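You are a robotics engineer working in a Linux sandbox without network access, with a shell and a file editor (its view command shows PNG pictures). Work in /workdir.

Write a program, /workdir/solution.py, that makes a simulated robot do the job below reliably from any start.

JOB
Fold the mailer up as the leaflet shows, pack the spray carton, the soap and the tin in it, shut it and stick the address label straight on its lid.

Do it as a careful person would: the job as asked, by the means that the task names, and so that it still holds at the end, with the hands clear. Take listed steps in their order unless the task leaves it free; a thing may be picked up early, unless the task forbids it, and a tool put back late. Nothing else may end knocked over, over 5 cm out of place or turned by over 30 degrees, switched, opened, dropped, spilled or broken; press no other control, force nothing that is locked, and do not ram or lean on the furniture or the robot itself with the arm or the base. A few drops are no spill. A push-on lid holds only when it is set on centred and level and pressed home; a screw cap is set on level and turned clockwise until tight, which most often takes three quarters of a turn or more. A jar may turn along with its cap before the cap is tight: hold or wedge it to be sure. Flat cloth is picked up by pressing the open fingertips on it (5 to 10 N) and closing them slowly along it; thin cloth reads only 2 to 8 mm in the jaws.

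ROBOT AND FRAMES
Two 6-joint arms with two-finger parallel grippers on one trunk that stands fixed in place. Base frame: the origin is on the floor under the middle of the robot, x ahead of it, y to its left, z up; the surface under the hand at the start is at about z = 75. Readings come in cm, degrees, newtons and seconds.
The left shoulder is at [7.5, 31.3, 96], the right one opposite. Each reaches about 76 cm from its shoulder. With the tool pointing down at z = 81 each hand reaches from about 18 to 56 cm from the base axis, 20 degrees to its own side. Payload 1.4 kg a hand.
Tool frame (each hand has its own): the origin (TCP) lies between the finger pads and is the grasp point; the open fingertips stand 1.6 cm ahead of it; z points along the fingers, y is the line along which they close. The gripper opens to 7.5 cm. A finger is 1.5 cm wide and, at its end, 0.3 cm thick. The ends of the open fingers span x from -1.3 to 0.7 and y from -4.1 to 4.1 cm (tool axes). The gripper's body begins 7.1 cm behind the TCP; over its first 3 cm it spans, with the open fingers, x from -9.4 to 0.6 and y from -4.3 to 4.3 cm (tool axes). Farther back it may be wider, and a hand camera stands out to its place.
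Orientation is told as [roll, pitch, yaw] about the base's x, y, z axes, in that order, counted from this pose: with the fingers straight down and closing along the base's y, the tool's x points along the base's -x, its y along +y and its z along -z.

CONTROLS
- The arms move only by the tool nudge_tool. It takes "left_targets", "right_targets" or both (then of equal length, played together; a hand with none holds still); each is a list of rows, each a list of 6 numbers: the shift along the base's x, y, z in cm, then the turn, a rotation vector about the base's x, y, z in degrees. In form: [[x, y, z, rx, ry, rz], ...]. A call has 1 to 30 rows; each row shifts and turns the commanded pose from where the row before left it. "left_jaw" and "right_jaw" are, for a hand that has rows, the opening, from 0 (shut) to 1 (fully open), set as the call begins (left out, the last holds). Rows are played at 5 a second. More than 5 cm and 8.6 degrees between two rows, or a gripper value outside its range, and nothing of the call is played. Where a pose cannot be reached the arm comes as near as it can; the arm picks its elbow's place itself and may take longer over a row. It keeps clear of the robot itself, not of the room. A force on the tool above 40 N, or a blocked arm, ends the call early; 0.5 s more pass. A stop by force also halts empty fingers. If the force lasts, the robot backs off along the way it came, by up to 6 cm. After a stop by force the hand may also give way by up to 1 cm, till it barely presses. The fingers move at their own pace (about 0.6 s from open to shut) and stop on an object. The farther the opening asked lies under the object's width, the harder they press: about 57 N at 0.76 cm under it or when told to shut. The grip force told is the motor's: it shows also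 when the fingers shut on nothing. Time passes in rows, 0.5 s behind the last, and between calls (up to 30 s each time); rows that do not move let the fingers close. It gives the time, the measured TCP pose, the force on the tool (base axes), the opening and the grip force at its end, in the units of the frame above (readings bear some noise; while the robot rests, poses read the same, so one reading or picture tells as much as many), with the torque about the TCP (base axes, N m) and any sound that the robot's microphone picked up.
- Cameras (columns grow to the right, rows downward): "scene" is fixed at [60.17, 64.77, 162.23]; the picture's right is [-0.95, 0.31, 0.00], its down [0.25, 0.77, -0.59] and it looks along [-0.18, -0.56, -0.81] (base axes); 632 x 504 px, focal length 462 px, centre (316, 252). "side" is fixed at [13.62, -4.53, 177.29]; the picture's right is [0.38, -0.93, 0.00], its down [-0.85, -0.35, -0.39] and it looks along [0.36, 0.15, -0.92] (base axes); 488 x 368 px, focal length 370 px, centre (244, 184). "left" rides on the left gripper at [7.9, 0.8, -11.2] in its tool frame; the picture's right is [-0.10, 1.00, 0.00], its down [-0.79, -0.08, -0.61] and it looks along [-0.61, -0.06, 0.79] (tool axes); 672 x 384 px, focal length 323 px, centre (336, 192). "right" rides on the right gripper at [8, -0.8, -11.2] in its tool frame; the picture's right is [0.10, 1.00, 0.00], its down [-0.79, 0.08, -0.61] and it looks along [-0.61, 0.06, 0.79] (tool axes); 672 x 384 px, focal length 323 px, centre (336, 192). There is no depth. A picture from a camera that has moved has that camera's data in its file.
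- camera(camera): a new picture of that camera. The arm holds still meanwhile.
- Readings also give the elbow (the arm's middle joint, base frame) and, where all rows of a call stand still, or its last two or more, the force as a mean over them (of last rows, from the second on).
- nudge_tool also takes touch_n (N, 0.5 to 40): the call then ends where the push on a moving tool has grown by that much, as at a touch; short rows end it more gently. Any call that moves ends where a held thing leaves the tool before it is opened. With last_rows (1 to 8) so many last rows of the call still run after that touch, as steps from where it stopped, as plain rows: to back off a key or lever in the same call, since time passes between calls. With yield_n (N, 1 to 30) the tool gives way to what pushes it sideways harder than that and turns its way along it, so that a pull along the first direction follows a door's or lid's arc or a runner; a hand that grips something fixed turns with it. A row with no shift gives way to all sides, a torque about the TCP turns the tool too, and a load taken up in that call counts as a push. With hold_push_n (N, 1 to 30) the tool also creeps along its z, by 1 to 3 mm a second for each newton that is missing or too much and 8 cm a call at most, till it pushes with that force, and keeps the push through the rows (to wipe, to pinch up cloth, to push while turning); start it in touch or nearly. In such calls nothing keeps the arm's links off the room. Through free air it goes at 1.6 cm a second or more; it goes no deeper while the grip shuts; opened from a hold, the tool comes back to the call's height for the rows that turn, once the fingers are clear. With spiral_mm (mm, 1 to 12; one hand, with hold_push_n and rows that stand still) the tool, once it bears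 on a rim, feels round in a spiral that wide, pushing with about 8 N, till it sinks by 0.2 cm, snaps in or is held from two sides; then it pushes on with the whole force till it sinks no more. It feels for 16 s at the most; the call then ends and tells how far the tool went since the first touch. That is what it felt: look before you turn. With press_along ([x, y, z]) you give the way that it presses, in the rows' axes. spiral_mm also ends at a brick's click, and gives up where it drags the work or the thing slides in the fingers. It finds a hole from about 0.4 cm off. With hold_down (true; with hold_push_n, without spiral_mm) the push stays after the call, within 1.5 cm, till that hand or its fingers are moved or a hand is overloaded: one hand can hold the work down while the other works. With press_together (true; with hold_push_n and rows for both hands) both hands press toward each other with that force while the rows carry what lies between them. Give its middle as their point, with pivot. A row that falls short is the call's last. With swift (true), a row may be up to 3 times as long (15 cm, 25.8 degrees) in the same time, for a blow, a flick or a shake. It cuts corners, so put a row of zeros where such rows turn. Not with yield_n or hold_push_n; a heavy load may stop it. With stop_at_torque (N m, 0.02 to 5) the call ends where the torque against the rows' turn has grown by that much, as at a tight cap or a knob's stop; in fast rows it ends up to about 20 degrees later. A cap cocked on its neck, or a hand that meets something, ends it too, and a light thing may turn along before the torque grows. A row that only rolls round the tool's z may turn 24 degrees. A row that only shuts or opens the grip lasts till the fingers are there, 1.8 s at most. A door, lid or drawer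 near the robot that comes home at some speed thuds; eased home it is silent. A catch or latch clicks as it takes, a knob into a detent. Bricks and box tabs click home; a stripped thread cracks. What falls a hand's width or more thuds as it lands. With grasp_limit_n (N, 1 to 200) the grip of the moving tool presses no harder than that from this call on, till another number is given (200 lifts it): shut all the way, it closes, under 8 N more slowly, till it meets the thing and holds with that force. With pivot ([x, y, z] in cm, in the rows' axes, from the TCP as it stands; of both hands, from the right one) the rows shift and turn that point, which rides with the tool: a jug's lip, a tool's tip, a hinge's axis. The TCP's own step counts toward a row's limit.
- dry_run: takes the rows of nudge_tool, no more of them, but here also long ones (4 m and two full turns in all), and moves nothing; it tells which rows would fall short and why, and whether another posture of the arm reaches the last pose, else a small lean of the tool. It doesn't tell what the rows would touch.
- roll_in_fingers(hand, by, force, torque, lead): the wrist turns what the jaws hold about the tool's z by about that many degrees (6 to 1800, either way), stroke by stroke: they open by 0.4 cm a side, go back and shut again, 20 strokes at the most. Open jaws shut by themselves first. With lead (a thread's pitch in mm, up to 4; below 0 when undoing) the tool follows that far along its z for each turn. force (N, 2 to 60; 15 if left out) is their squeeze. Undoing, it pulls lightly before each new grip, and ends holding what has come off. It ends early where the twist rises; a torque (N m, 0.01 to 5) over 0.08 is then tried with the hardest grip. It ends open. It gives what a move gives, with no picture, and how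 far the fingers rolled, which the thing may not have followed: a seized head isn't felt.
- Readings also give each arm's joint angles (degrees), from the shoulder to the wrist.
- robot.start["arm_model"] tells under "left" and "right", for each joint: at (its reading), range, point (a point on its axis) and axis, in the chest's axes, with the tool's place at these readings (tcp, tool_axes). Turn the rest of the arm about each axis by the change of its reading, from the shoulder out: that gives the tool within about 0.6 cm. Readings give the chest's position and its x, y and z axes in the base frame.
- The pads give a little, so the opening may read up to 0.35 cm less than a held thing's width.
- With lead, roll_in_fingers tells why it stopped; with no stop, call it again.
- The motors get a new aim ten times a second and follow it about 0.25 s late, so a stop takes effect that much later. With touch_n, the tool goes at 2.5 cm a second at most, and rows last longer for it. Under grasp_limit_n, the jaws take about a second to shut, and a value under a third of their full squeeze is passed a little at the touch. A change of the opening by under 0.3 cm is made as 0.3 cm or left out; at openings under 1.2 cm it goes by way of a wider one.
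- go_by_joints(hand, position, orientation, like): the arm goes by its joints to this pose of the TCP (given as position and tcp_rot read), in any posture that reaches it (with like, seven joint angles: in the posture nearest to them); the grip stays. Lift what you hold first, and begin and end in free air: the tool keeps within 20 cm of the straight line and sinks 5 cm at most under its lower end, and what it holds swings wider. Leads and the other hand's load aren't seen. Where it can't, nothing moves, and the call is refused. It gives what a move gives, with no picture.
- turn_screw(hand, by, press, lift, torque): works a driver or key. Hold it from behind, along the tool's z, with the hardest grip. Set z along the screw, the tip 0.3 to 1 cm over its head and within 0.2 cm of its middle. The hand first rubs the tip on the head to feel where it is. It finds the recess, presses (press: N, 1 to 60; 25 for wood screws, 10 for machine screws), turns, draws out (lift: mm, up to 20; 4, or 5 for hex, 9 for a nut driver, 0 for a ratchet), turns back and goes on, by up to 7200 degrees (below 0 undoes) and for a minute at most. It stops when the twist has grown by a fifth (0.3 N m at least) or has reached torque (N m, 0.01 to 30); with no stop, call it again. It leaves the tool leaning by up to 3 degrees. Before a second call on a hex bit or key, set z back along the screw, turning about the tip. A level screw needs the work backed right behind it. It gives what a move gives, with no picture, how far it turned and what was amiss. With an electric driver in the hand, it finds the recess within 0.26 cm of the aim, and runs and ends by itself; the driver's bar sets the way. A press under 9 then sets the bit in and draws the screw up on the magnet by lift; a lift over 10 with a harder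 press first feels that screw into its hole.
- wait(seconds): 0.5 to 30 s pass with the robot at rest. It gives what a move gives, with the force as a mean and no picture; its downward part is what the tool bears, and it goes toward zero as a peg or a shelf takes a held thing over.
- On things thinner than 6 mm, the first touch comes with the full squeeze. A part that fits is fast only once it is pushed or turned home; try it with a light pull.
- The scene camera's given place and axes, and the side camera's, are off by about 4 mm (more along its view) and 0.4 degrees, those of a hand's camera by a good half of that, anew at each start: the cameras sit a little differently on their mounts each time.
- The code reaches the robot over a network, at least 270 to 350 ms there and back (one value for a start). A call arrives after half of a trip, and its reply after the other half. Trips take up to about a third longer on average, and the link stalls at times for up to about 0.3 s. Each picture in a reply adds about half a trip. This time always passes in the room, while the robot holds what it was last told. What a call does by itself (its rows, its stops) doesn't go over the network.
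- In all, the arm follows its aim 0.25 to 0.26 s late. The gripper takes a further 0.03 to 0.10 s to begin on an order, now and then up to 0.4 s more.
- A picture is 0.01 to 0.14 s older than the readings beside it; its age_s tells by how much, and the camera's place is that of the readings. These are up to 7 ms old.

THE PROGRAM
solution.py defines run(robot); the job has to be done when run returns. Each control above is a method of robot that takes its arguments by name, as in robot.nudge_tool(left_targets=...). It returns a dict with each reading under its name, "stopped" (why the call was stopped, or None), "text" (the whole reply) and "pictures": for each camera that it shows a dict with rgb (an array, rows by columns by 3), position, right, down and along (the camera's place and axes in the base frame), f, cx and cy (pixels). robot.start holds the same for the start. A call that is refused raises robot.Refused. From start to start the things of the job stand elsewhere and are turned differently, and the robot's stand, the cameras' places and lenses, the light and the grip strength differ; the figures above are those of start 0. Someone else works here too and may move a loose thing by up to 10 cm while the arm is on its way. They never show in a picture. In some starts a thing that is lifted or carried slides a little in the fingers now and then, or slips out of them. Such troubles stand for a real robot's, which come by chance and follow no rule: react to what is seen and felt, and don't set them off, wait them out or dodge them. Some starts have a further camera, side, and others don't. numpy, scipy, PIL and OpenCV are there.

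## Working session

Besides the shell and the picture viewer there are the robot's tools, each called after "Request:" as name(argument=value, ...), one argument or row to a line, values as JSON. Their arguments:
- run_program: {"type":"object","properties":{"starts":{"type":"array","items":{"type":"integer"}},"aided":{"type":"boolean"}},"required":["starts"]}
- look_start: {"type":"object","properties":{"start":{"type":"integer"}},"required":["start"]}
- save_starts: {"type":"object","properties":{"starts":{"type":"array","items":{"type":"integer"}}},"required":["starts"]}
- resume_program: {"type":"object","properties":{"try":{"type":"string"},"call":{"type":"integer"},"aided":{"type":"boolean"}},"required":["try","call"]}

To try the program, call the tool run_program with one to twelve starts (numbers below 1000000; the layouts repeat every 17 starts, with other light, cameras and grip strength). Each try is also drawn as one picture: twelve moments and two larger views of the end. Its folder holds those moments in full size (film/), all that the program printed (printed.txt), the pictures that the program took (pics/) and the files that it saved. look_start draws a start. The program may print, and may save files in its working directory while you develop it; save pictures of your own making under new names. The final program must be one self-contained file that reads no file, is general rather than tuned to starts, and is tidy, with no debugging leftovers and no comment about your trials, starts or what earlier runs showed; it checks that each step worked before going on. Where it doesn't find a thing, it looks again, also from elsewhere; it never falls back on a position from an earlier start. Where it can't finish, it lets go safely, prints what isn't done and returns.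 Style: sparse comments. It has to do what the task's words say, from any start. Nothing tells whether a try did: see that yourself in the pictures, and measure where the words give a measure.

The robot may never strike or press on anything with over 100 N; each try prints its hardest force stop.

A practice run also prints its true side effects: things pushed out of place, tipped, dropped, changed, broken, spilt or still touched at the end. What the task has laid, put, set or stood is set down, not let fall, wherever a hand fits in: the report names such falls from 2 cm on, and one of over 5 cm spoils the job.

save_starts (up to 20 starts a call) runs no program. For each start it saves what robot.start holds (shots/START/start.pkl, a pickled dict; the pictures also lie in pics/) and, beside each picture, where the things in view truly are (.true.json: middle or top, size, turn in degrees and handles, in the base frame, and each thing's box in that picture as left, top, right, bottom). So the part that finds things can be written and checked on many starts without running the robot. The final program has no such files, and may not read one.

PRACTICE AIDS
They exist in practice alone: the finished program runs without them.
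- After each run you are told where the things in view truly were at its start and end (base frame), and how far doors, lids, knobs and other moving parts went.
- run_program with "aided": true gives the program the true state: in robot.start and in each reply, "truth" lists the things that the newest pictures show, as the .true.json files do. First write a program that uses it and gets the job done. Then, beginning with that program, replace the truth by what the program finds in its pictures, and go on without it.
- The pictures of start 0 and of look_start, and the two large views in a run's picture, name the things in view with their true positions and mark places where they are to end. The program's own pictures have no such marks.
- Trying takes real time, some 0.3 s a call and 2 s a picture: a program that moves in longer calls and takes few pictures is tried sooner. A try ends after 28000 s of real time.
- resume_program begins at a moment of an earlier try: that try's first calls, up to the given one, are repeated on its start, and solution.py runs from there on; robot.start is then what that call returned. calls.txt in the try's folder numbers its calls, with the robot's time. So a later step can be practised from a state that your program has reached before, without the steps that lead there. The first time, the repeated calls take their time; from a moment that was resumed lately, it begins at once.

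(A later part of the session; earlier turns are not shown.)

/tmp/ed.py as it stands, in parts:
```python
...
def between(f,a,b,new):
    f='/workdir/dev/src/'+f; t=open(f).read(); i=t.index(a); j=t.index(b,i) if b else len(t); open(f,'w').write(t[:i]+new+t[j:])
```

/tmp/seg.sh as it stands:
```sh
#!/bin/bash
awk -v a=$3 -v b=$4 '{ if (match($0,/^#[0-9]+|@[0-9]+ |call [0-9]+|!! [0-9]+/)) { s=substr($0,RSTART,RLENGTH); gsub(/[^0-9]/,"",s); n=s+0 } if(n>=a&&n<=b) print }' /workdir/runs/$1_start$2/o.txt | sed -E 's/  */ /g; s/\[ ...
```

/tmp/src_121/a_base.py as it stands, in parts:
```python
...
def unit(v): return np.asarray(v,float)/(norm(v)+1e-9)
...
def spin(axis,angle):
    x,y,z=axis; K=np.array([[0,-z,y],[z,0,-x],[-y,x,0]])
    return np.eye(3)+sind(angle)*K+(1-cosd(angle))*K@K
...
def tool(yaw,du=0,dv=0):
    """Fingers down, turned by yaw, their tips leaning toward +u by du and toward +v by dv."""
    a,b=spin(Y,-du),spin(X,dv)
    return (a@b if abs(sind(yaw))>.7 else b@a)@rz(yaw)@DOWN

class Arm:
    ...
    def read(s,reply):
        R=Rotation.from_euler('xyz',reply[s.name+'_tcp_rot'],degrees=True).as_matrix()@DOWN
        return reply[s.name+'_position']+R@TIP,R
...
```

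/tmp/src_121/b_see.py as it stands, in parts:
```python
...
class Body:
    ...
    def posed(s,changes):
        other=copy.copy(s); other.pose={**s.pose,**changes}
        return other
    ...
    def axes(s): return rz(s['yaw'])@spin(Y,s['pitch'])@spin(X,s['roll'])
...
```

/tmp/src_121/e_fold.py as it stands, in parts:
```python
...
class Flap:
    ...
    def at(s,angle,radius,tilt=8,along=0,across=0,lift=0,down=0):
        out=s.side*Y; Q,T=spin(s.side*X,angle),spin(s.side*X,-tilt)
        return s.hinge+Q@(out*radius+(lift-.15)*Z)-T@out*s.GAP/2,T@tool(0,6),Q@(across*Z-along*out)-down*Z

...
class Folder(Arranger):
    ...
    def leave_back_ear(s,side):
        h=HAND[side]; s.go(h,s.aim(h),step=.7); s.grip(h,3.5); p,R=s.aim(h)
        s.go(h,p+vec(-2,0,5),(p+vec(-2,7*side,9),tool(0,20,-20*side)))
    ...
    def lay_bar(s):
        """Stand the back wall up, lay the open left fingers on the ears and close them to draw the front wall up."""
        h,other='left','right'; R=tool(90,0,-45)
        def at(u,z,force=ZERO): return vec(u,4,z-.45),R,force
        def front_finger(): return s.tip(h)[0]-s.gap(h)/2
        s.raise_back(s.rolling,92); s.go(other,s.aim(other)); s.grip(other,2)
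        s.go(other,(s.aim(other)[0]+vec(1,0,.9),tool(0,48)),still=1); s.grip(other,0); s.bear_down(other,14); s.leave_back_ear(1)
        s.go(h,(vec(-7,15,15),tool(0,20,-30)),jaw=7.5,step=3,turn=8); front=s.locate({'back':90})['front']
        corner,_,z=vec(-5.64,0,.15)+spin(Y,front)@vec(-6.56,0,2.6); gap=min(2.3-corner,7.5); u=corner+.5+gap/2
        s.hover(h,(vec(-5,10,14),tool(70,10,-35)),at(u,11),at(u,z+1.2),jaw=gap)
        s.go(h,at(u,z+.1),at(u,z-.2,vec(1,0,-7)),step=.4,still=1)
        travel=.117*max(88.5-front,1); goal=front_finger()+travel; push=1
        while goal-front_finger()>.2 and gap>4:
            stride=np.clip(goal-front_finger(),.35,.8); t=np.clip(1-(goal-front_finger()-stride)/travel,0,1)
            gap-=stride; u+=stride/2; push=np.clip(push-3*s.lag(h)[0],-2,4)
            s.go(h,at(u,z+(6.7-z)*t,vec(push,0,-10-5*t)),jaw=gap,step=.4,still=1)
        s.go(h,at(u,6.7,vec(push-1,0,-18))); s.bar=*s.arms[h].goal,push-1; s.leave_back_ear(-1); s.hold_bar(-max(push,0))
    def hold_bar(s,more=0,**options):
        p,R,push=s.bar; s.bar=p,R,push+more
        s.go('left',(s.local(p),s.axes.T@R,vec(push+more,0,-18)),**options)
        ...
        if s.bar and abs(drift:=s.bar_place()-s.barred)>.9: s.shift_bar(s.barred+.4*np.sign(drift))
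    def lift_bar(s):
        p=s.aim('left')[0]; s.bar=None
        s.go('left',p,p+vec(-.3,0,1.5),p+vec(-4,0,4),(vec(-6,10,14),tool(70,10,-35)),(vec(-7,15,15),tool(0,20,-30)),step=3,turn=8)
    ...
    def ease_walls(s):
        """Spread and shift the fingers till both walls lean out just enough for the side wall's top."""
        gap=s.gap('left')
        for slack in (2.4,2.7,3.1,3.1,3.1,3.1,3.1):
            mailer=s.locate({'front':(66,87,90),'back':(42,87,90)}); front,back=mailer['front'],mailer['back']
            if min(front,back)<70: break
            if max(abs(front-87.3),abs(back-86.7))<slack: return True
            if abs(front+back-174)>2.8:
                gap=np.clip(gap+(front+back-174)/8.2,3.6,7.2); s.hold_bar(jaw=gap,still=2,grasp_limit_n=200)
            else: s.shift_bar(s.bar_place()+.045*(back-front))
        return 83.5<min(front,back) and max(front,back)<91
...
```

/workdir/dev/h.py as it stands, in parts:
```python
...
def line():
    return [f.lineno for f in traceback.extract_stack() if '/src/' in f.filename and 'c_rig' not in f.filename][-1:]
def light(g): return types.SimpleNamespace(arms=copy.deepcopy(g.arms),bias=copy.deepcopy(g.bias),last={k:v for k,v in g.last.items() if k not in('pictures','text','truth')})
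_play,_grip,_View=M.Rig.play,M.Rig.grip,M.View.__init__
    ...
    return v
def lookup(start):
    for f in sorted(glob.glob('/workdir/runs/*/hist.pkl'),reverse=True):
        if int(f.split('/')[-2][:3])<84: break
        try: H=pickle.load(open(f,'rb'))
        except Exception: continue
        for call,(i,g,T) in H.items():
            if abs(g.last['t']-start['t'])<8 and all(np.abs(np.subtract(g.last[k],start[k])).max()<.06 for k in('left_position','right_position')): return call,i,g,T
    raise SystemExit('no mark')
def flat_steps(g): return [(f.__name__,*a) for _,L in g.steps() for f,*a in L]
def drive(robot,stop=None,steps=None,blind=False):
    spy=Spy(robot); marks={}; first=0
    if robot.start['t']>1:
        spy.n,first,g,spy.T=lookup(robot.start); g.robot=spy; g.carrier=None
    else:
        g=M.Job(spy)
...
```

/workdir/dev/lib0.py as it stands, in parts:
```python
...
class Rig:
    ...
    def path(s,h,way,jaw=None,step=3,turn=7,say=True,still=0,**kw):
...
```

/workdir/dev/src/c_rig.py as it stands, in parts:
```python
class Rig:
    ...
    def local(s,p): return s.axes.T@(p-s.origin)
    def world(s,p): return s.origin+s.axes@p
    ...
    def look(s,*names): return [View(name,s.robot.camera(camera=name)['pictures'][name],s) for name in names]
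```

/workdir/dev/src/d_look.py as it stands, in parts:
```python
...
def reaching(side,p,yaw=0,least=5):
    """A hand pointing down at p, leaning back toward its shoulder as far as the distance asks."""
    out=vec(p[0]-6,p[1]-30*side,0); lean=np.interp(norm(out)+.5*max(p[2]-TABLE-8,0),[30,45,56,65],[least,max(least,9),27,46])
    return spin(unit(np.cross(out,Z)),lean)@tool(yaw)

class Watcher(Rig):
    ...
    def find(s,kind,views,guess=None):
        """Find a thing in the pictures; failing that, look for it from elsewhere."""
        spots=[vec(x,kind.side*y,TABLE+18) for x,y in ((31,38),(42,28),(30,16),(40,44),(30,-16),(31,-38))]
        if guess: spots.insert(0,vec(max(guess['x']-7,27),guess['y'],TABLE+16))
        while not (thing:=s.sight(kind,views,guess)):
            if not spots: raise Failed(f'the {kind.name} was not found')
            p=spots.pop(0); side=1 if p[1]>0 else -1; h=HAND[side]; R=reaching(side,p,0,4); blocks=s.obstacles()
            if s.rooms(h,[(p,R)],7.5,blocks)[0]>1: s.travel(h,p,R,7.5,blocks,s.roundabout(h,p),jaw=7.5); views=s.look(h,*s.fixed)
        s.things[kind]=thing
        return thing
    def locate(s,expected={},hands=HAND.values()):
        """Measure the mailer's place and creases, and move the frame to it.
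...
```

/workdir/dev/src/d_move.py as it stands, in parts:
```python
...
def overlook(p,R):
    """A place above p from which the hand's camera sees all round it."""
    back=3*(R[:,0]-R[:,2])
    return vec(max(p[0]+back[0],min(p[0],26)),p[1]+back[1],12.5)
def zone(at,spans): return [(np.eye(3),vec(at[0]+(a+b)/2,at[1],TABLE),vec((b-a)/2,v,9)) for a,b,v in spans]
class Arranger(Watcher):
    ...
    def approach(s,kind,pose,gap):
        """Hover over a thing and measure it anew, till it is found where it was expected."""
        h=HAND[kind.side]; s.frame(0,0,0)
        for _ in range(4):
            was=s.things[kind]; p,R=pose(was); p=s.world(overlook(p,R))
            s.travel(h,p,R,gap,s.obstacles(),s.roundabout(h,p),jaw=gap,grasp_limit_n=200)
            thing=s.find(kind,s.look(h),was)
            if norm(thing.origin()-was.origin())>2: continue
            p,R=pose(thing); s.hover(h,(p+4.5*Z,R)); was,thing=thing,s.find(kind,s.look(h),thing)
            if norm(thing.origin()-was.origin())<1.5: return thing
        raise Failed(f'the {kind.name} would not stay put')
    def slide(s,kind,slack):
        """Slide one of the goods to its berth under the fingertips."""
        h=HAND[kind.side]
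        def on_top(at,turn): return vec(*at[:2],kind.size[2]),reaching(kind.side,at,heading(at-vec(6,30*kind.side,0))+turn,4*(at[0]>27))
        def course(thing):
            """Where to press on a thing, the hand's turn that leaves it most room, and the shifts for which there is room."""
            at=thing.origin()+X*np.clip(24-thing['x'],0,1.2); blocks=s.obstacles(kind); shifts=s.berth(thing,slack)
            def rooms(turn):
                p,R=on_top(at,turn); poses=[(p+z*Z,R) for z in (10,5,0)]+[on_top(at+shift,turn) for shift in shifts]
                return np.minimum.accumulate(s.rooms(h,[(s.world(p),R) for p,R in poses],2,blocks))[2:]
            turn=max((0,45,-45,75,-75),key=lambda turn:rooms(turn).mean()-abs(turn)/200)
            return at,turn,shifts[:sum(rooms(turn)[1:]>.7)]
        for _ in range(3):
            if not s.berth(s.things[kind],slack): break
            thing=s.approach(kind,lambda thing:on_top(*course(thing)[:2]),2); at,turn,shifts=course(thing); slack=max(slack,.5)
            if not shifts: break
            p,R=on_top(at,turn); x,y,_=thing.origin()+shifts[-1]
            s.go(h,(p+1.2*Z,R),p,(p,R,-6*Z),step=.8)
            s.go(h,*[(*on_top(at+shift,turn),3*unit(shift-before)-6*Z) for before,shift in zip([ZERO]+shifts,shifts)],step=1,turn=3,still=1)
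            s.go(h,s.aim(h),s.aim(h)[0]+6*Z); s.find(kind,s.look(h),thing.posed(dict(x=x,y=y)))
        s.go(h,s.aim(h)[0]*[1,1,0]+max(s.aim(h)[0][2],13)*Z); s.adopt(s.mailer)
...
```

```bash
cd /workdir; cat > /tmp/e2.py <<'E'
import sys; sys.path.insert(0,'/tmp'); from ed import *
sub('d_look.py','''    """A hand pointing down at p, leaning back toward its shoulder as far as the distance asks."""''','''    """A hand pointing down at p, leaning back toward its shoulder as far as the distance asks, or away from the shelf."""''')
sub('d_look.py','''    return spin(unit(np.cross(out,Z)),lean)@tool(yaw)''','''    return spin(Y,np.clip(6*(23.5-p[0]),0,32))@spin(unit(np.cross(out,Z)),lean)@tool(yaw)''')
sub('d_look.py','''        if guess: spots.insert(0,vec(max(guess['x']-7,27),guess['y'],TABLE+16))''','''        if guess: spots.insert(0,vec(max(guess['x']-7,27),guess['y'],TABLE+16))
        spots+=[vec(21,kind.side*y,TABLE+20) for y in (18,40)]''')
sub('d_move.py','''vec(max(p[0]+back[0],min(p[0],26)),p[1]+back[1],12.5)''','''vec(max(p[0]+back[0],np.clip(p[0],22,26)),p[1]+back[1],12.5)''')
sub('d_move.py','''            s.go(h,*[(*on_top(at+shift,turn),3*unit(shift-before)-6*Z) for before,shift in zip([ZERO]+shifts,shifts)],step=1,turn=3,still=1)
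''','''            if s.lag(h)[2]>-.55 or s.last[h+'_wrist_force'][2]>4:
                s.go(h,*[(*on_top(at+shift,turn),3*unit(shift-before)-6*Z) for before,shift in zip([ZERO]+shifts,shifts)],step=1,turn=3,still=1)
                thing=thing.posed(dict(x=x,y=y))
''')
sub('d_move.py','''s.find(kind,s.look(h),thing.posed(dict(x=x,y=y)))''','''s.find(kind,s.look(h),thing)''')
E
python3 /tmp/e2.py; cat > solution.py <<'E'
import sys; sys.path.insert(0,'/workdir/dev'); import h
from main import *
def lay(g):
    g.lay_bar(); g.go('right',(vec(-.5,-17,14),tool(90,5,15)),vec(-.5,-13,14),jaw=0,step=3,turn=8); g.locate({'front':(66,87,90),'back':(42,87,90)})
def roll(g,a):
    p,R,push=g.bar; g.bar=p+X*a/9,spin(Y,-a)@R,push; g.hold_bar(still=2); g.locate({'front':(66,87,90),'back':(42,87,90)})
def push(g,a):
    g.hold_bar(a,still=1); g.hold_bar(-a,still=1); g.locate({'front':(66,87,90),'back':(42,87,90)})
def gap(g,a):
    g.hold_bar(jaw=g.gap('left')+a,still=2,grasp_limit_n=200); g.locate({'front':(66,87,90),'back':(42,87,90)})
def run(robot):
    h.drive(robot,steps=[(lay,),(roll,2),(roll,2),(push,3),(gap,.33),(roll,2),(push,3),(roll,-3),(roll,-3),(push,-3),(roll,-3),(push,-3),(roll,3),(roll,3),(push,3),(roll,3),(push,3),(roll,3),(push,3)])
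E
```

```text
(no output)
```

Request:
resume_program(
  try="122_start226",
  call=215,
  aided=true,
)

```text
start 226: the program crashed; ended at 403 s after 0 calls; force stops 0; side effects: none; picture: runs/123_start226/film.png
truly, at the start (base frame, cm): mailer middle [28.8, 15.5, 75.1], turned -114.0 degrees; spray carton middle [38.8, 46.6, 75.9], turned -67.0 degrees; mailer inside top [29.2, 15.3, 75.3], turned -114.0 degrees; soap middle [27.2, -19.9, 75.8], turned -86.0 degrees; tin middle [48.7, 30.7, 75.8], turned 78.0 degrees; address label middle [35.7, -27.0, 82.5], turned -96.0 degrees; mailer right inner wall middle [20.2, -3.5, 75.1], turned to 0.0 degrees (shut 90.0, open 0.0); mailer right wall top middle [21.7, -0.1, 75.1], turned to 0.0 degrees (shut 90.0, open 0.0); mailer right back ear middle [32.0, 0.8, 75.1], turned to 0.0 degrees (shut 90.0, open 0.0); mailer right outer wall middle [23.3, 3.3, 75.1], turned to -0.0 degrees (shut 90.0, open 0.0); mailer right lid wing middle [40.6, -2.2, 75.1], turned to 0.0 degrees (shut 90.0, open 0.0); mailer right front ear middle [15.7, 8.2, 75.1], turned to -0.0 degrees (shut 90.0, open 0.0); mailer back wall middle [37.1, 11.7, 75.1], turned to -0.0 degrees (shut 90.0, open 0.0); mailer lid middle [45.2, 8.0, 75.1], turned to -0.0 degrees (shut 90.0, open 0.0); label feeder middle [40.0, -27.4, 78.7], turned -96.0 degrees; mailer front wall middle [20.5, 19.2, 75.1], turned to 0.0 degrees (shut 90.0, open 0.0)
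truly, at the end (base frame, cm): mailer middle [41.1, 10.5, 75.1], turned -90.0 degrees; spray carton middle [50.6, 48.3, 75.9], turned -71.0 degrees; mailer inside top [41.5, 10.5, 75.3], turned -90.0 degrees; soap middle [27.2, -19.9, 75.8], turned -86.0 degrees; tin middle [53.7, 35.5, 75.8], turned 83.0 degrees; address label middle [35.7, -27.0, 82.5], turned -96.0 degrees; mailer right inner wall middle [41.0, -10.1, 76.6], turned to 19.5 degrees (shut 90.0, open 0.0); mailer left inner wall middle [41.2, 31.0, 76.5], turned to 21.0 degrees (shut 90.0, open 0.0); mailer right front ear middle [36.7, 1.6, 79.1], turned to 103.4 degrees (shut 90.0, open 0.0); mailer left front ear middle [36.7, 19.4, 79.1], turned to 103.5 degrees (shut 90.0, open 0.0); mailer right wall top middle [41.0, -6.6, 75.2], turned to 3.8 degrees (shut 90.0, open 0.0); mailer left wall top middle [41.1, 27.5, 75.2], turned to 1.9 degrees (shut 90.0, open 0.0); mailer right outer wall middle [41.0, -2.8, 75.2], turned to 0.4 degrees (shut 90.0, open 0.0); label feeder middle [40.0, -27.4, 78.7], turned -96.0 degrees; mailer left outer wall middle [41.1, 23.8, 75.2], turned to 0.0 degrees (shut 90.0, open 0.0); mailer right back ear middle [47.4, 0.9, 79.2], turned to 89.3 degrees (shut 90.0, open 0.0)
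truly, parts that move: mailer right inner wall turns from 90 (shut) to 0 (open) degrees: 0 at the start, 0 to 47.1 on the way, 19.5 at the end; mailer right wall top turns from 90 (shut) to 0 (open) degrees: 0 at the start, 0 to 15.7 on the way, 3.8 at the end; mailer right back ear turns from 90 (shut) to 0 (open) degrees: 0 at the start, -0.1 to 172 on the way, 89.3 at the end; mailer right outer wall turns from 90 (shut) to 0 (open) degrees: -0 at the start, -0.2 to 2.6 on the way, 0.4 at the end; mailer right lid wing turns from 90 (shut) to 0 (open) degrees: 0 at the start, 0 to 0.1 on the way, 0 at the end; mailer right front ear turns from 90 (shut) to 0 (open) degrees: -0 at the start, -2.2 to 172 on the way, 103.4 at the end; mailer back wall turns from 90 (shut) to 0 (open) degrees: -0 at the start, -0 to 92.4 on the way, 42.3 at the end; mailer lid turns from 90 (shut) to 0 (open) degrees: -0 at the start, -0.1 to 0.1 on the way, -0.1 at the end
no mark
```

```bash
cd /workdir; ls runs/123_start226 runs/122_start226; cat runs/123_start226/printed.txt; python3 - <<'E'
import sys; sys.path.insert(0,'/workdir/dev'); import h,pickle
H=pickle.load(open('runs/122_start226/hist.pkl','rb'))
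for k,(i,g,T) in H.items(): print(k,i,g.last['t'],g.last['left_position'],g.last['right_position'])
E
sed -n 212,218p runs/122_start226/calls.txt | cut -c1-200; wc -l runs/122_start226/calls.txt
```

```text
runs/122_start226:
calls.txt
film
film.png
hist.pkl
log.pkl
o.txt
pics
printed.txt
solution.py

runs/123_start226:
calls.txt
film
film.png
o.txt
pics
printed.txt
solution.py
no mark
0 0 0.0 [20.44, 51.86, 100.18] [26.8, -5.17, 96.61]
19 1 22.0 [26.84, 25.88, 89.12] [26.2, 4.97, 88.14]
37 2 65.6 [52.95, 35.08, 89.58] [27.35, 5.06, 89.08]
56 3 97.1 [27.87, 32.65, 95.15] [28.19, -12.16, 95.22]
84 4 148.3 [28.18, 32.71, 95.18] [28.24, -12.27, 95.16]
112 5 202.3 [28.3, 32.47, 94.99] [28.15, -11.81, 95.59]
145 6 267.7 [34.91, 32.7, 95.23] [35.46, -11.34, 95.43]
215 7 401.5 [34.57, 32.55, 95.07] [35.0, -12.24, 94.44]
212 401.5 s nudge_tool
213 401.8 s camera
214 402.4 s camera
215 403.0 s camera
216 405.9 s nudge_tool
217 406.3 s camera
218 407.0 s camera
324 runs/122_start226/calls.txt
```

```bash
cd /workdir; python3 - <<'E'
t=open('dev/h.py').read()
a=t.index('def lookup(start):'); b=t.index('def flat_steps')
t=t[:a]+'''def lookup(start):
    best=(9,)
    for f in sorted(glob.glob('/workdir/runs/*/hist.pkl'),reverse=True):
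        if int(f.split('/')[-2][:3])<119: break
        try: H=pickle.load(open(f,'rb'))
        except Exception: continue
        for call,(i,g,T) in H.items():
            if abs(g.last['t']-start['t'])<8:
                d=max(np.abs(np.subtract(g.last[k],start[k])).max() for k in('left_position','right_position'))
                if d<best[0]: best=(d,call,i,g,T,f)
    print(best[:2],best[-1],start['t'],start['left_position'],start['right_position'])
    if best[0]>.6: raise SystemExit('no mark')
    return best[1:5]
'''+t[b:]
open('dev/h.py','w').write(t)
E
```

```text
(no output)
```

Request:
resume_program(
  try="122_start226",
  call=215,
  aided=true,
)

```text
start 226: the program ran to its end; ended at 473 s after 44 calls; force stops 0; side effects: order box left front ear is still touched; order box left back ear is still touched; picture: runs/124_start226/film.png
truly, at the start (base frame, cm): mailer middle [28.8, 15.5, 75.1], turned -114.0 degrees; spray carton middle [38.8, 46.6, 75.9], turned -67.0 degrees; mailer inside top [29.2, 15.3, 75.3], turned -114.0 degrees; soap middle [27.2, -19.9, 75.8], turned -86.0 degrees; tin middle [48.7, 30.7, 75.8], turned 78.0 degrees; address label middle [35.7, -27.0, 82.5], turned -96.0 degrees; mailer right inner wall middle [20.2, -3.5, 75.1], turned to 0.0 degrees (shut 90.0, open 0.0); mailer right wall top middle [21.7, -0.1, 75.1], turned to 0.0 degrees (shut 90.0, open 0.0); mailer right back ear middle [32.0, 0.8, 75.1], turned to 0.0 degrees (shut 90.0, open 0.0); mailer right outer wall middle [23.3, 3.3, 75.1], turned to -0.0 degrees (shut 90.0, open 0.0); mailer right lid wing middle [40.6, -2.2, 75.1], turned to 0.0 degrees (shut 90.0, open 0.0); mailer right front ear middle [15.7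, 8.2, 75.1], turned to -0.0 degrees (shut 90.0, open 0.0); mailer back wall middle [37.1, 11.7, 75.1], turned to -0.0 degrees (shut 90.0, open 0.0); mailer lid middle [45.2, 8.0, 75.1], turned to -0.0 degrees (shut 90.0, open 0.0); label feeder middle [40.0, -27.4, 78.7], turned -96.0 degrees; mailer front wall middle [20.5, 19.2, 75.1], turned to 0.0 degrees (shut 90.0, open 0.0)
truly, at the end (base frame, cm): mailer middle [40.3, 18.8, 75.1], turned -90.0 degrees; spray carton middle [50.6, 48.3, 75.9], turned -71.0 degrees; mailer inside top [40.7, 18.8, 75.3], turned -90.0 degrees; soap middle [27.2, -19.9, 75.8], turned -86.0 degrees; tin middle [53.7, 35.5, 75.8], turned 83.0 degrees; address label middle [35.7, -27.0, 82.5], turned -96.0 degrees; mailer left front ear middle [36.9, 27.7, 78.5], turned to 102.7 degrees (shut 90.0, open 0.0); mailer left back ear middle [43.3, 28.2, 78.4], turned to 90.8 degrees (shut 90.0, open 0.0); mailer right lid wing middle [45.9, 7.5, 87.5], turned to 0.0 degrees (shut 90.0, open 0.0); mailer front wall middle [34.6, 18.7, 78.6], turned to 87.9 degrees (shut 90.0, open 0.0); mailer back wall middle [45.9, 18.8, 78.6], turned to 91.2 degrees (shut 90.0, open 0.0); mailer lid middle [45.9, 18.8, 87.5], turned to -1.4 degrees (shut 90.0, open 0.0); mailer left lid wing middle [45.8, 30.1, 87.5], turned to -0.5 degrees (shut 90.0, open 0.0); mailer left outer wall middle [40.2, 32.1, 75.2], turned to 0.1 degrees (shut 90.0, open 0.0); mailer right front ear middle [37.1, 9.8, 78.6], turned to 103.1 degrees (shut 90.0, open 0.0); mailer right back ear middle [43.5, 9.3, 78.4], turned to 89.9 degrees (shut 90.0, open 0.0)
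truly, parts that move: mailer right inner wall turns from 90 (shut) to 0 (open) degrees: 0 at the start, 0 to 19.5 on the way, 19.5 at the end; mailer right wall top turns from 90 (shut) to 0 (open) degrees: 0 at the start, 0 to 3.8 on the way, 3.7 at the end; mailer right back ear turns from 90 (shut) to 0 (open) degrees: 0 at the start, 0 to 90 on the way, 89.9 at the end; mailer right outer wall turns from 90 (shut) to 0 (open) degrees: -0 at the start, -0 to 0.6 on the way, 0.4 at the end; mailer right lid wing turns from 90 (shut) to 0 (open) degrees: 0 at the start, 0 to 0 on the way, 0 at the end; mailer right front ear turns from 90 (shut) to 0 (open) degrees: -0 at the start, -0 to 103.4 on the way, 103.1 at the end; mailer back wall turns from 90 (shut) to 0 (open) degrees: -0 at the start, -0 to 91.6 on the way, 91.2 at the end; mailer lid turns from 90 (shut) to 0 (open) degrees: -0 at the start, -1.5 to -0 on the way, -1.4 at the end
(np.float64(0.0799999999999983), 215) /workdir/runs/122_start226/hist.pkl 403.0 [34.58, 32.56, 95.09] [35.08, -12.25, 94.45]
```

```bash
cd /workdir; cat runs/124*/printed.txt; /tmp/seg.sh 124 226 244 400 | sed -E 's/ at \[.*\| F/ F/; s/\| [a-z@].*//' | cut -c1-110
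```

```text
(np.float64(0.0799999999999983), 215) /workdir/runs/122_start226/hist.pkl 403.0 [34.58, 32.56, 95.09] [35.08, -12.25, 94.45]
 @245 L148 at [40.7 18.2 0.3] err [0.4 -0.5 -0.7] 579 0.97 rfear:93/103 lbear:96/90
#246 L150 l [-0.9 4 7.9] e [0.1 -0.2 0.1] F [-1 0 2] g 7.5 
#247 L151 l [-0.9 4 6.5] e [-0 -0 0.3] F [-1 -1 11] g 7.5 
#248 L156 l [-0.5 4 6.5] e [0.1 0 0.1] F [-1 -1 13] g 6.69 
#249 L156 l [-0.1 4 6.3] e [0 0 0.1] F [-2 0 16] g 5.84 
#250 L156 l [0 4 6.2] e [-0.1 0 0.1] F [-3 -1 17] g 5.49 
#251 L157 l [0 4 6.2] e [-0.1 0.1 0.1] F [-2 -2 19] g 5.49 | 
#252 L123 r [4 -9.6 5.3] e [0.3 0.3 0.3] F [-4 -4 2] g 0.21 | 
#253 grip r 3.51 0.0 
#254 L124 r [2 -16.6 14.3] e [0.1 0 0.1] F [0 0 -2] g 3.51 
#255 L160 l [0 4 6.2] e [-0.1 0 0.1] F [1 1 20] g 5.5 
#256 L0 r [-0.5 -13 14] e [-0.1 0.1 -0.1] F [-6 -8 -2] g 0.0 | 
== EXC call 259 IndexError('list index out of range') ['<lambda>:125', 'lay:4', 'locate:69'] 
```

```bash
cd /workdir; python3 - <<'E'
t=open('dev/h.py').read()
t=t.replace("and 'c_rig' not in f.filename][-1:]\n","and 'c_rig' not in f.filename][-1:] or [0]\n")
open('dev/h.py','w').write(t)
E
```

```text
(no output)
```

Request:
resume_program(
  try="122_start226",
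  call=215,
  aided=true,
)

```text
start 226: the program ran to its end; ended at 552 s after 124 calls; force stops 0; side effects: order box front is still touched; order box left front ear is still touched; picture: runs/125_start226/film.png
truly, at the start (base frame, cm): mailer middle [28.8, 15.5, 75.1], turned -114.0 degrees; spray carton middle [38.8, 46.6, 75.9], turned -67.0 degrees; mailer inside top [29.2, 15.3, 75.3], turned -114.0 degrees; soap middle [27.2, -19.9, 75.8], turned -86.0 degrees; tin middle [48.7, 30.7, 75.8], turned 78.0 degrees; address label middle [35.7, -27.0, 82.5], turned -96.0 degrees; mailer right inner wall middle [20.2, -3.5, 75.1], turned to 0.0 degrees (shut 90.0, open 0.0); mailer right wall top middle [21.7, -0.1, 75.1], turned to 0.0 degrees (shut 90.0, open 0.0); mailer right back ear middle [32.0, 0.8, 75.1], turned to 0.0 degrees (shut 90.0, open 0.0); mailer right outer wall middle [23.3, 3.3, 75.1], turned to -0.0 degrees (shut 90.0, open 0.0); mailer right lid wing middle [40.6, -2.2, 75.1], turned to 0.0 degrees (shut 90.0, open 0.0); mailer right front ear middle [15.7, 8.2, 75.1], turned to -0.0 degrees (shut 90.0, open 0.0); mailer back wall middle [37.1, 11.7, 75.1], turned to -0.0 degrees (shut 90.0, open 0.0); mailer lid middle [45.2, 8.0, 75.1], turned to -0.0 degrees (shut 90.0, open 0.0); label feeder middle [40.0, -27.4, 78.7], turned -96.0 degrees; mailer front wall middle [20.5, 19.2, 75.1], turned to 0.0 degrees (shut 90.0, open 0.0)
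truly, at the end (base frame, cm): mailer middle [49.0, 25.9, 78.4], turned -78.0 degrees; spray carton middle [50.6, 48.3, 75.9], turned -71.0 degrees; mailer inside top [49.3, 25.9, 78.7], turned -78.0 degrees; soap middle [27.2, -19.9, 75.8], turned -86.0 degrees; tin middle [53.7, 35.5, 75.8], turned 83.0 degrees; address label middle [35.7, -27.0, 82.5], turned -96.0 degrees; mailer front wall middle [41.1, 24.2, 75.6], turned to 40.9 degrees (shut 90.0, open 0.0); mailer left front ear middle [39.8, 31.1, 76.1], turned to 168.1 degrees (shut 90.0, open 0.0); mailer right front ear middle [43.4, 15.6, 78.0], turned to 103.0 degrees (shut 90.0, open 0.0); mailer left outer wall middle [46.2, 38.9, 78.4], turned to 0.5 degrees (shut 90.0, open 0.0); mailer left back ear middle [49.8, 35.6, 85.3], turned to 93.8 degrees (shut 90.0, open 0.0); mailer back wall middle [54.3, 27.0, 85.0], turned to 44.8 degrees (shut 90.0, open 0.0); mailer right inner wall middle [52.6, 5.7, 79.6], turned to 19.4 degrees (shut 90.0, open 0.0); mailer left wall top middle [45.4, 42.6, 78.4], turned to 1.8 degrees (shut 90.0, open 0.0); mailer right wall top middle [52.6, 9.2, 78.4], turned to 3.6 degrees (shut 90.0, open 0.0); mailer right outer wall middle [51.8, 12.9, 78.4], turned to 0.3 degrees (shut 90.0, open 0.0)
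truly, parts that move: mailer right inner wall turns from 90 (shut) to 0 (open) degrees: 0 at the start, 0 to 19.5 on the way, 19.4 at the end; mailer right wall top turns from 90 (shut) to 0 (open) degrees: 0 at the start, 0 to 3.8 on the way, 3.6 at the end; mailer right back ear turns from 90 (shut) to 0 (open) degrees: 0 at the start, 0 to 90.1 on the way, 89.9 at the end; mailer right outer wall turns from 90 (shut) to 0 (open) degrees: -0 at the start, -0 to 0.6 on the way, 0.3 at the end; mailer right lid wing turns from 90 (shut) to 0 (open) degrees: 0 at the start, 0 to 0 on the way, 0 at the end; mailer right front ear turns from 90 (shut) to 0 (open) degrees: -0 at the start, -0 to 103.4 on the way, 103 at the end; mailer back wall turns from 90 (shut) to 0 (open) degrees: -0 at the start, -0 to 90.8 on the way, 44.8 at the end; mailer lid turns from 90 (shut) to 0 (open) degrees: -0 at the start, -1.6 to -0 on the way, -0.7 at the end
(np.float64(0.0799999999999983), 215) /workdir/runs/124_start226/hist.pkl 403.0 [34.58, 32.56, 95.09] [35.08, -12.25, 94.45]
```

```bash
cd /workdir; /tmp/seg.sh 125 226 247 400 | sed -E 's/ at \[.*\| F/ F/; s/\| [a-z@].*//; s/<function|lambda|call.*//' | cut -c1-110
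```

```text
#247 L151 l [-1 4 6.5] e [-0.1 -0 0.3] F [-1 -1 10] g 7.5 
#248 L156 l [-0.6 4 6.5] e [-0.1 0.1 0.1] F [-2 -1 13] g 6.69 
#249 L156 l [-0.2 4 6.3] e [-0.4 0.1 0.2] F [-5 -2 16] g 5.84 
#250 L156 l [0.2 4 6.2] e [-0.6 0.2 0.2] F [-8 -1 18] g 5.17 
#251 L156 l [0.3 4 6.2] e [-0.7 0.2 0.1] F [-8 0 18] g 4.8 
#252 L157 l [0.3 4 6.2] e [-0.6 0.2 0.1] F [-5 1 20] g 4.8 | 
#253 L123 r [4.1 -9.7 5.3] e [0.4 0.3 0.4] F [-4 -6 0] g 0.21 | 
#254 grip r 3.51 0.1 @=(40.3, 18.8, 0, 0)
#255 L124 r [2.1 -16.7 14.3] e [0.1 -0 0.3] F [-1 0 -2] g 3.51 | 
#256 L160 l [0.3 4 6.2] e [-0.7 0.3 0.1] F [-2 1 20] g 4.81 | 
#257 L0 r [-0.5 -13 14] e [-0.2 0.1 0.1] F [-6 -7 -2] g 0.0 | 
 @260 L0 F 88.2/87.6 B 90.0/90.7
== roll 2 
#261 L160 l [0.5 3.9 6.2] e [-0.5 0.1 0] F [3 1 15] g 4.83 
 @264 L0 F 93.1/92.4 B 85.0/85.7
== roll 2 
#265 L160 l [0.7 3.9 6.2] e [-0.6 0.2 0] F [3 0 18] g 4.85 
 @268 L0 F 88.8/92.5 B 72.3/71.5
== push 3 
#269 L160 l [-0.4 3.8 6.2] e [-0.6 0.2 0] F [2 0 18] g 4.87 
#270 L160 l [-0.4 3.8 6.2] e [-0.6 0.2 0] F [4 0 19] g 4.85 | 
 @273 L0 F 87.4/92.5 B 72.1/70.6
== gap 0.33 
#274 L160 l [-0.7 3.7 6.2] e [-0.5 0.2 0] F [3 0 19] g 5.1 
 @277 L0 F 89.3/92.4 B 69.2/68.6
== roll 2 
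#278 L160 l [0.1 3.8 6.2] e [-0.7 0.3 0.1] F [3 -1 19] g 5.13 
 @281 L0 F 93.0/92.5 B 64.9/65.5
== push 3 
#282 L160 l [0.9 4 6.2] e [-0.6 0.3 0.1] F [-1 -1 17] g 5.14 
#283 L160 l [0.9 4 6.2] e [-0.6 0.3 0.1] F [3 -1 18] g 5.13 | 
 @286 L0 F 93.0/92.5 B 64.9/65.5
== roll -3 
#287 L160 l [0.6 4 6.2] e [-0.8 0.3 0.1] F [-3 -2 22] g 5.09 
 @290 L0 F 89.6/89.1 B 68.5/69.0
== roll -3 
#291 L160 l [0.3 4 6.2] e [-1 0.2 0.1] F [-3 1 22] g 5.09 
 @294 L0 F 84.9/84.5 B 73.7/73.8
== push -3 
#295 L160 l [0.4 4 6.2] e [-1.4 0.2 0] F [1 2 21] g 5.12 
#296 L160 l [0.4 4 6.2] e [-1.3 0.1 0] F [0 1 22] g 5.1 
 @299 L0 F 82.5/81.9 B 75.5/77.0
== roll -3 
#300 L160 l [-0.1 3.9 6.2] e [-1.5 0.1 -0] F [-4 1 21] g 5.12 
 @303 L0 F 78.6/78.0 B 81.0/81.8
== push -3 
#304 L160 l [-0 3.9 6.2] e [-5 -0.4 -0.8] F [-3 -3 16] g 5.22 
#305 L160 l [-0 3.9 6.2] e [-5.8 -0.5 -1.2] F [-5 -3 16] g 5.24 
 @308 L0 at [40.7 18.4 0.2] err [0.5 -0.4 0.2] 617 0.91 rinn:13/19 rtop:9/4 rfear:90/103 lfear:101/116
== roll 3 
#309 L160 l [0.2 3.9 6.2] e [-6.3 -0.5 -1.2] F [-1 -1 12] g 5.24 
 @312 L0 at [40.8 18.4 0.3] err [0.5 -0.4 0.3] 621 0.91 rinn:13/19 rtop:9/4 rfear:90/103 lfear:101/117 ltop:8/
== roll 3 
#313 L160 l [0.5 3.9 6.2] e [-6.8 -0.5 -1.2] F [-2 -3 14] g 5.24 
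 @316 L0 at [40.8 18.5 0.3] err [0.5 -0.4 0.3] 590 0.85 rinn:13/19 rtop:9/4 rfear:90/103 front:39/44 lfear:102
== push 3 
#317 L160 l [0.5 3.8 6.2] e [-2.4 1.8 -3.9] F [-4 -2 3] g 5.16 
#318 L160 l [0.5 3.8 6.2] e [-2.1 2.5 -4.7] F [1 -1 3] g 5.16 
 @321 L0 at [51.4 28.4 2.3] err [3 2.8 -9.7] 163 0.22 rinn:11/19 rfear:90/103 back:84/44 front:64/43 lfear:102
== roll 3 
#322 L160 l [-10 -5.7 6.2] e [-2.5 2.5 -5.1] F [2 -1 2] g 5.16 
 @325 L0 at [50 27.9 4.5] err [1.8 2.3 -7.5] 390 0.38 rtop:16/4 rfear:90/103 back:83/45 front:72/42 lfear:102/
== push 3 
#326 L160 l [-8.8 -4.9 6.2] e [-1.9 2.6 -5.3] F [1 0 0] g 5.16 
#327 L160 l [-8.8 -4.9 6.2] e [-2 2.6 -5.2] F [1 0 0] g 5.16 
 @330 L0 at [50.3 27.8 4.7] err [1.6 2 -8.3] 397 0.4 rtop:19/4 rfear:90/103 back:83/45 front:66/42 lfear:102/1
== roll 3 
#331 L160 l [-8.8 -4.8 6.2] e [-2.4 2.7 -5.5] F [3 1 0] g 5.16 
 @334 L0 at [50.2 27.7 4.8] err [1.5 1.9 -8.2] 391 0.4 rtop:20/4 rfear:90/103 back:83/45 front:66/40 lfear:102
== push 3 
#335 L160 l [-8.7 -4.7 6.2] e [-1.8 2.7 -5.6] F [3 1 -1] g 5.15 
#336 L160 l [-8.7 -4.7 6.2] e [-1.9 2.7 -5.6] F [2 -1 0] g 5.16 
 @339 L0 at [49.6 26.6 6.6] err [0.6 0.7 -5.4] 385 0.42 rinn:27/19 rtop:25/4 rfear:90/103 back:83/45 front:58/
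== end 
```

```bash
cd /workdir; for d in runs/12[012]_*; do echo -n "$(basename $d | sed s/_start/:/) "; awk '/== roll_wall -1/{f=1} /== unbar/{f=0} f' $d/o.txt | python3 -c "
import sys,re
t=sys.stdin.read()
print(len(re.findall(r'L160 l',t)),'F',*re.findall(r'front=(\d+)',t),'B',*re.findall(r'back=(\d+)',t),'grips',len(re.findall('L217',t)))"; done | cut -c1-200
```

```text
120:191 0 F 88 89 90 B 88 87 88 87 grips 1
120:192 0 F 84 85 84 85 B 90 grips 1
120:193 0 F 88 88 89 B 90 89 88 88 grips 1
120:194 0 F 87 88 89 88 B 88 87 grips 1
120:196 0 F 86 87 B 88 87 grips 1
120:197 0 F 90 B 85 86 grips 1
120:198 0 F 86 87 88 88 B 88 87 grips 1
120:199 0 F 86 87 86 88 B 89 84 82 83 84 grips 1
120:200 0 F 86 87 B 85 86 grips 1
120:202 0 F 86 87 86 B 86 85 86 grips 1
120:203 0 F 88 89 88 89 B 86 grips 1
120:205 0 F 88 89 88 B 84 86 grips 1
121:207 0 F 88 89 88 B 85 86 grips 1
121:209 0 F 86 87 B 88 87 88 grips 1
121:210 0 F 85 86 87 B 89 88 grips 1
121:214 0 F 87 88 89 88 89 B 87 87 grips 1
121:215 0 F 89 90 B 88 grips 1
121:226 0 F 85 86 B 89 grips 3
121:231 0 F 88 B 85 86 grips 1
121:232 0 F 89 90 91 91 B 89 88 87 grips 1
122:194 0 F 86 87 88 87 88 87 88 B 89 88 grips 2
122:226 0 F B grips 0
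122:231 0 F 85 86 87 B 90 89 90 89 88 grips 1
122:242 0 F 88 89 B 89 88 89 grips 1
122:243 0 F 89 90 87 88 B 86 87 86 87 85 grips 1
122:245 0 F 87 88 89 B 90 89 grips 1
122:248 0 F 85 86 85 B 90 82 83 84 grips 3
122:249 0 F 87 88 87 B 88 87 86 86 87 grips 1
```

```bash
cd /workdir; cat > /tmp/e3.py <<'E'
import sys; sys.path.insert(0,'/tmp'); from ed import *
between('e_fold.py','''        s.go(h,at(u,6.7,vec(push-1,0,-18))); s.bar=''','''    def lift_bar(s):''','''        s.go(h,at(u,6.7,vec(push-1,0,-18))); s.bar=s.arms[h].goal; s.leave_back_ear(-1); s.hold_bar(min(push,0)-1)
    def hold_bar(s,push=None,**options):
        p,R=s.bar; force=s.axes.T@s.arms['left'].force
        s.go('left',(s.local(p),s.axes.T@R,vec(force[0] if push is None else push,0,-18)),**options)
    def bar_place(s): return s.world(s.tip('left'))[0]
    def shift_bar(s,goal):
        """Roll the barring hand a little at a time: the walls lean toward the finger that rises."""
        way=np.sign(goal-s.bar_place())
        for _ in range(10):
            if (goal-s.bar_place())*way<.08: break
            p,R=s.bar; s.bar=p+.05*way*X,spin(Y,-.4*way)@R; s.hold_bar(still=1)
    def right_bar(s):
        """Bring back the barred walls if they have toppled."""
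        if s.bar and abs(drift:=s.bar_place()-s.barred)>.9: s.shift_bar(s.barred+.4*np.sign(drift))
''')
sub('e_fold.py','''            if abs(front+back-174)>2.8:
''','''            if abs(front+back-174)>abs(back-front+.6):
''')
sub('e_fold.py','''s.shift_bar(s.bar_place()+.045*(back-front))''','''s.shift_bar(s.bar_place()+.05*(back-front+.6))''')
E
python3 /tmp/e3.py; grep -n "s\.bar\b" dev/src/*.py | cut -c1-170
```

```text
dev/src/c_rig.py:4:        s.robot=robot; s.last=robot.start; s.heard=''; s.carrier=s.emptied_at=s.bar=None
dev/src/e_fold.py:157:        s.go(h,at(u,6.7,vec(push-1,0,-18))); s.bar=s.arms[h].goal; s.leave_back_ear(-1); s.hold_bar(min(push,0)-1)
dev/src/e_fold.py:159:        p,R=s.bar; force=s.axes.T@s.arms['left'].force
dev/src/e_fold.py:167:            p,R=s.bar; s.bar=p+.05*way*X,spin(Y,-.4*way)@R; s.hold_bar(still=1)
dev/src/e_fold.py:170:        if s.bar and abs(drift:=s.bar_place()-s.barred)>.9: s.shift_bar(s.barred+.4*np.sign(drift))
dev/src/e_fold.py:172:        p=s.aim('left')[0]; s.bar=None
```

```bash
cd /workdir; cat > /tmp/e4.py <<'E'
import sys; sys.path.insert(0,'/tmp'); from ed import *
sub('e_fold.py','''s.bar=s.arms[h].goal; s.leave_back_ear(-1); s.hold_bar(min(push,0)-1)
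    def hold_bar(s,push=None,**options):
        p,R=s.bar; force=s.axes.T@s.arms['left'].force
        s.go('left',(s.local(p),s.axes.T@R,vec(force[0] if push is None else push,0,-18)),**options)
''','''s.bar=*s.arms[h].goal,vec(min(push,0)-1,0,-18); s.leave_back_ear(-1); s.hold_bar()
    def hold_bar(s,**options):
        p,R,force=s.bar; s.go('left',(s.local(p),s.axes.T@R,force),**options)
''')
sub('e_fold.py','''p,R=s.bar; s.bar=p+.05*way*X,spin(Y,-.4*way)@R;''','''p,R,force=s.bar; s.bar=p+.05*way*X,spin(Y,-.4*way)@R,force;''')
E
python3 /tmp/e4.py; cat > solution.py <<'E'
import sys; sys.path.insert(0,'/workdir/dev'); import h
from main import *
def nudge(g,a):
    g.shift_bar(g.bar_place()+a); g.locate({'front':(66,87,90),'back':(42,87,90)})
def run(robot):
    if robot.start['t']>1: h.drive(robot,steps=[('bar_walls',),(nudge,-.4),('ease_walls',),(nudge,.5),('ease_walls',),(nudge,-.2),(nudge,-.2),(nudge,.2),('ease_walls',)])
    else: h.drive(robot,stop='drag',blind=True)
E
```

```text
(no output)
```

Request:
resume_program(
  try="122_start226",
  call=215,
  aided=true,
)

```text
start 226: the program ran to its end; ended at 536 s after 109 calls; force stops 0; side effects: order box left front ear is still touched; order box left back ear is still touched; picture: runs/126_start226/film.png
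truly, at the start (base frame, cm): mailer middle [28.8, 15.5, 75.1], turned -114.0 degrees; spray carton middle [38.8, 46.6, 75.9], turned -67.0 degrees; mailer inside top [29.2, 15.3, 75.3], turned -114.0 degrees; soap middle [27.2, -19.9, 75.8], turned -86.0 degrees; tin middle [48.7, 30.7, 75.8], turned 78.0 degrees; address label middle [35.7, -27.0, 82.5], turned -96.0 degrees; mailer right inner wall middle [20.2, -3.5, 75.1], turned to 0.0 degrees (shut 90.0, open 0.0); mailer right wall top middle [21.7, -0.1, 75.1], turned to 0.0 degrees (shut 90.0, open 0.0); mailer right back ear middle [32.0, 0.8, 75.1], turned to 0.0 degrees (shut 90.0, open 0.0); mailer right outer wall middle [23.3, 3.3, 75.1], turned to -0.0 degrees (shut 90.0, open 0.0); mailer right lid wing middle [40.6, -2.2, 75.1], turned to 0.0 degrees (shut 90.0, open 0.0); mailer right front ear middle [15.7, 8.2, 75.1], turned to -0.0 degrees (shut 90.0, open 0.0); mailer back wall middle [37.1, 11.7, 75.1], turned to -0.0 degrees (shut 90.0, open 0.0); mailer lid middle [45.2, 8.0, 75.1], turned to -0.0 degrees (shut 90.0, open 0.0); label feeder middle [40.0, -27.4, 78.7], turned -96.0 degrees; mailer front wall middle [20.5, 19.2, 75.1], turned to 0.0 degrees (shut 90.0, open 0.0)
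truly, at the end (base frame, cm): mailer middle [40.2, 18.7, 75.2], turned -89.0 degrees; spray carton middle [50.6, 48.3, 75.9], turned -71.0 degrees; mailer inside top [40.6, 18.7, 75.3], turned -89.0 degrees; soap middle [27.2, -19.9, 75.8], turned -86.0 degrees; tin middle [53.7, 35.5, 75.8], turned 83.0 degrees; address label middle [35.7, -27.0, 82.5], turned -96.0 degrees; mailer left front ear middle [36.7, 27.7, 78.6], turned to 100.2 degrees (shut 90.0, open 0.0); mailer left back ear middle [43.3, 28.2, 78.6], turned to 90.5 degrees (shut 90.0, open 0.0); mailer right lid wing middle [46.4, 7.5, 87.5], turned to 0.0 degrees (shut 90.0, open 0.0); mailer front wall middle [34.3, 18.6, 78.6], turned to 86.9 degrees (shut 90.0, open 0.0); mailer back wall middle [45.9, 18.7, 78.6], turned to 87.8 degrees (shut 90.0, open 0.0); mailer lid middle [46.3, 18.8, 87.5], turned to -0.4 degrees (shut 90.0, open 0.0); mailer left lid wing middle [46.2, 30.0, 87.5], turned to -0.2 degrees (shut 90.0, open 0.0); mailer left outer wall middle [40.0, 32.0, 75.2], turned to 0.4 degrees (shut 90.0, open 0.0); mailer right front ear middle [36.9, 9.7, 78.6], turned to 103.0 degrees (shut 90.0, open 0.0); mailer right back ear middle [43.5, 9.2, 78.6], turned to 90.2 degrees (shut 90.0, open 0.0)
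truly, parts that move: mailer right inner wall turns from 90 (shut) to 0 (open) degrees: 0 at the start, 0 to 19.5 on the way, 19.5 at the end; mailer right wall top turns from 90 (shut) to 0 (open) degrees: 0 at the start, 0 to 3.8 on the way, 3.7 at the end; mailer right back ear turns from 90 (shut) to 0 (open) degrees: 0 at the start, 0 to 90.5 on the way, 90.2 at the end; mailer right outer wall turns from 90 (shut) to 0 (open) degrees: -0 at the start, -0 to 0.8 on the way, 0.5 at the end; mailer right lid wing turns from 90 (shut) to 0 (open) degrees: 0 at the start, 0 to 0 on the way, 0 at the end; mailer right front ear turns from 90 (shut) to 0 (open) degrees: -0 at the start, -0 to 103.4 on the way, 103 at the end; mailer back wall turns from 90 (shut) to 0 (open) degrees: -0 at the start, -0 to 92.4 on the way, 87.8 at the end; mailer lid turns from 90 (shut) to 0 (open) degrees: -0 at the start, -0.7 to -0 on the way, -0.4 at the end
(np.float64(0.0799999999999983), 215) /workdir/runs/125_start226/hist.pkl 403.0 [34.58, 32.56, 95.09] [35.08, -12.25, 94.45]
```

Request:
run_program(
  starts=[243],
  aided=true,
)

```text
start 243: the program ran to its end; ended at 86 s after 46 calls; force stops 0; side effects: none; picture: runs/127_start243/film.png
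truly, at the start (base frame, cm): mailer middle [28.8, 15.5, 75.1], turned -114.0 degrees; spray carton middle [38.8, 46.6, 75.9], turned -67.0 degrees; mailer inside top [29.2, 15.3, 75.3], turned -114.0 degrees; soap middle [27.2, -19.9, 75.8], turned -86.0 degrees; tin middle [48.7, 30.7, 75.8], turned 78.0 degrees; address label middle [35.7, -27.0, 82.5], turned -96.0 degrees; mailer left outer wall middle [34.3, 27.6, 75.1], turned to -0.0 degrees (shut 90.0, open 0.0); mailer right back ear middle [32.0, 0.8, 75.1], turned to 0.0 degrees (shut 90.0, open 0.0); mailer right wall top middle [21.7, -0.1, 75.1], turned to 0.0 degrees (shut 90.0, open 0.0); mailer right outer wall middle [23.3, 3.3, 75.1], turned to -0.0 degrees (shut 90.0, open 0.0); mailer right inner wall middle [20.2, -3.5, 75.1], turned to 0.0 degrees (shut 90.0, open 0.0); mailer left wall top middle [35.8, 31.0, 75.1], turned to 0.0 degrees (shut 90.0, open 0.0); mailer left front ear middle [25.6, 30.1, 75.1], turned to -0.0 degrees (shut 90.0, open 0.0); mailer left back ear middle [41.9, 22.7, 75.1], turned to 0.0 degrees (shut 90.0, open 0.0); mailer front wall middle [20.5, 19.2, 75.1], turned to 0.0 degrees (shut 90.0, open 0.0); mailer left inner wall middle [37.4, 34.4, 75.1], turned to 0.0 degrees (shut 90.0, open 0.0)
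truly, at the end (base frame, cm): mailer middle [28.8, 15.5, 75.1], turned -114.0 degrees; spray carton middle [31.5, 48.6, 75.9], turned -58.0 degrees; mailer inside top [29.2, 15.3, 75.3], turned -114.0 degrees; soap middle [27.9, -40.2, 75.8], turned -136.0 degrees; tin middle [54.3, 34.5, 75.8], turned 82.0 degrees; address label middle [35.7, -27.0, 82.5], turned -96.0 degrees; label feeder middle [40.0, -27.4, 78.7], turned -96.0 degrees; mailer left inner wall middle [37.4, 34.4, 75.1], turned to 0.0 degrees (shut 90.0, open 0.0); mailer left back ear middle [41.9, 22.7, 75.1], turned to 0.0 degrees (shut 90.0, open 0.0); mailer left lid wing middle [49.9, 18.3, 75.1], turned to 0.0 degrees (shut 90.0, open 0.0); mailer left wall top middle [35.8, 31.0, 75.1], turned to 0.0 degrees (shut 90.0, open 0.0); mailer left outer wall middle [34.3, 27.6, 75.1], turned to -0.0 degrees (shut 90.0, open 0.0); mailer lid middle [45.2, 8.0, 75.1], turned to -0.0 degrees (shut 90.0, open 0.0); mailer back wall middle [37.1, 11.7, 75.1], turned to -0.0 degrees (shut 90.0, open 0.0); mailer left front ear middle [25.6, 30.1, 75.1], turned to -0.0 degrees (shut 90.0, open 0.0); mailer tuck flap middle [53.0, 4.5, 75.1], turned to -0.0 degrees (shut 90.0, open 0.0)
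truly, parts that move: mailer left outer wall turns from 90 (shut) to 0 (open) degrees: -0 at the start, -0 to -0 on the way, -0 at the end; mailer right back ear turns from 90 (shut) to 0 (open) degrees: 0 at the start, 0 to 0 on the way, 0 at the end; mailer right wall top turns from 90 (shut) to 0 (open) degrees: 0 at the start, 0 to 0 on the way, 0 at the end; mailer right outer wall turns from 90 (shut) to 0 (open) degrees: -0 at the start, -0 to -0 on the way, -0 at the end; mailer right inner wall turns from 90 (shut) to 0 (open) degrees: 0 at the start, 0 to 0 on the way, 0 at the end; mailer left wall top turns from 90 (shut) to 0 (open) degrees: 0 at the start, 0 to 0 on the way, 0 at the end; mailer left front ear turns from 90 (shut) to 0 (open) degrees: -0 at the start, -0 to -0 on the way, -0 at the end; mailer left back ear turns from 90 (shut) to 0 (open) degrees: 0 at the start, 0 to 0 on the way, 0 at the end
```

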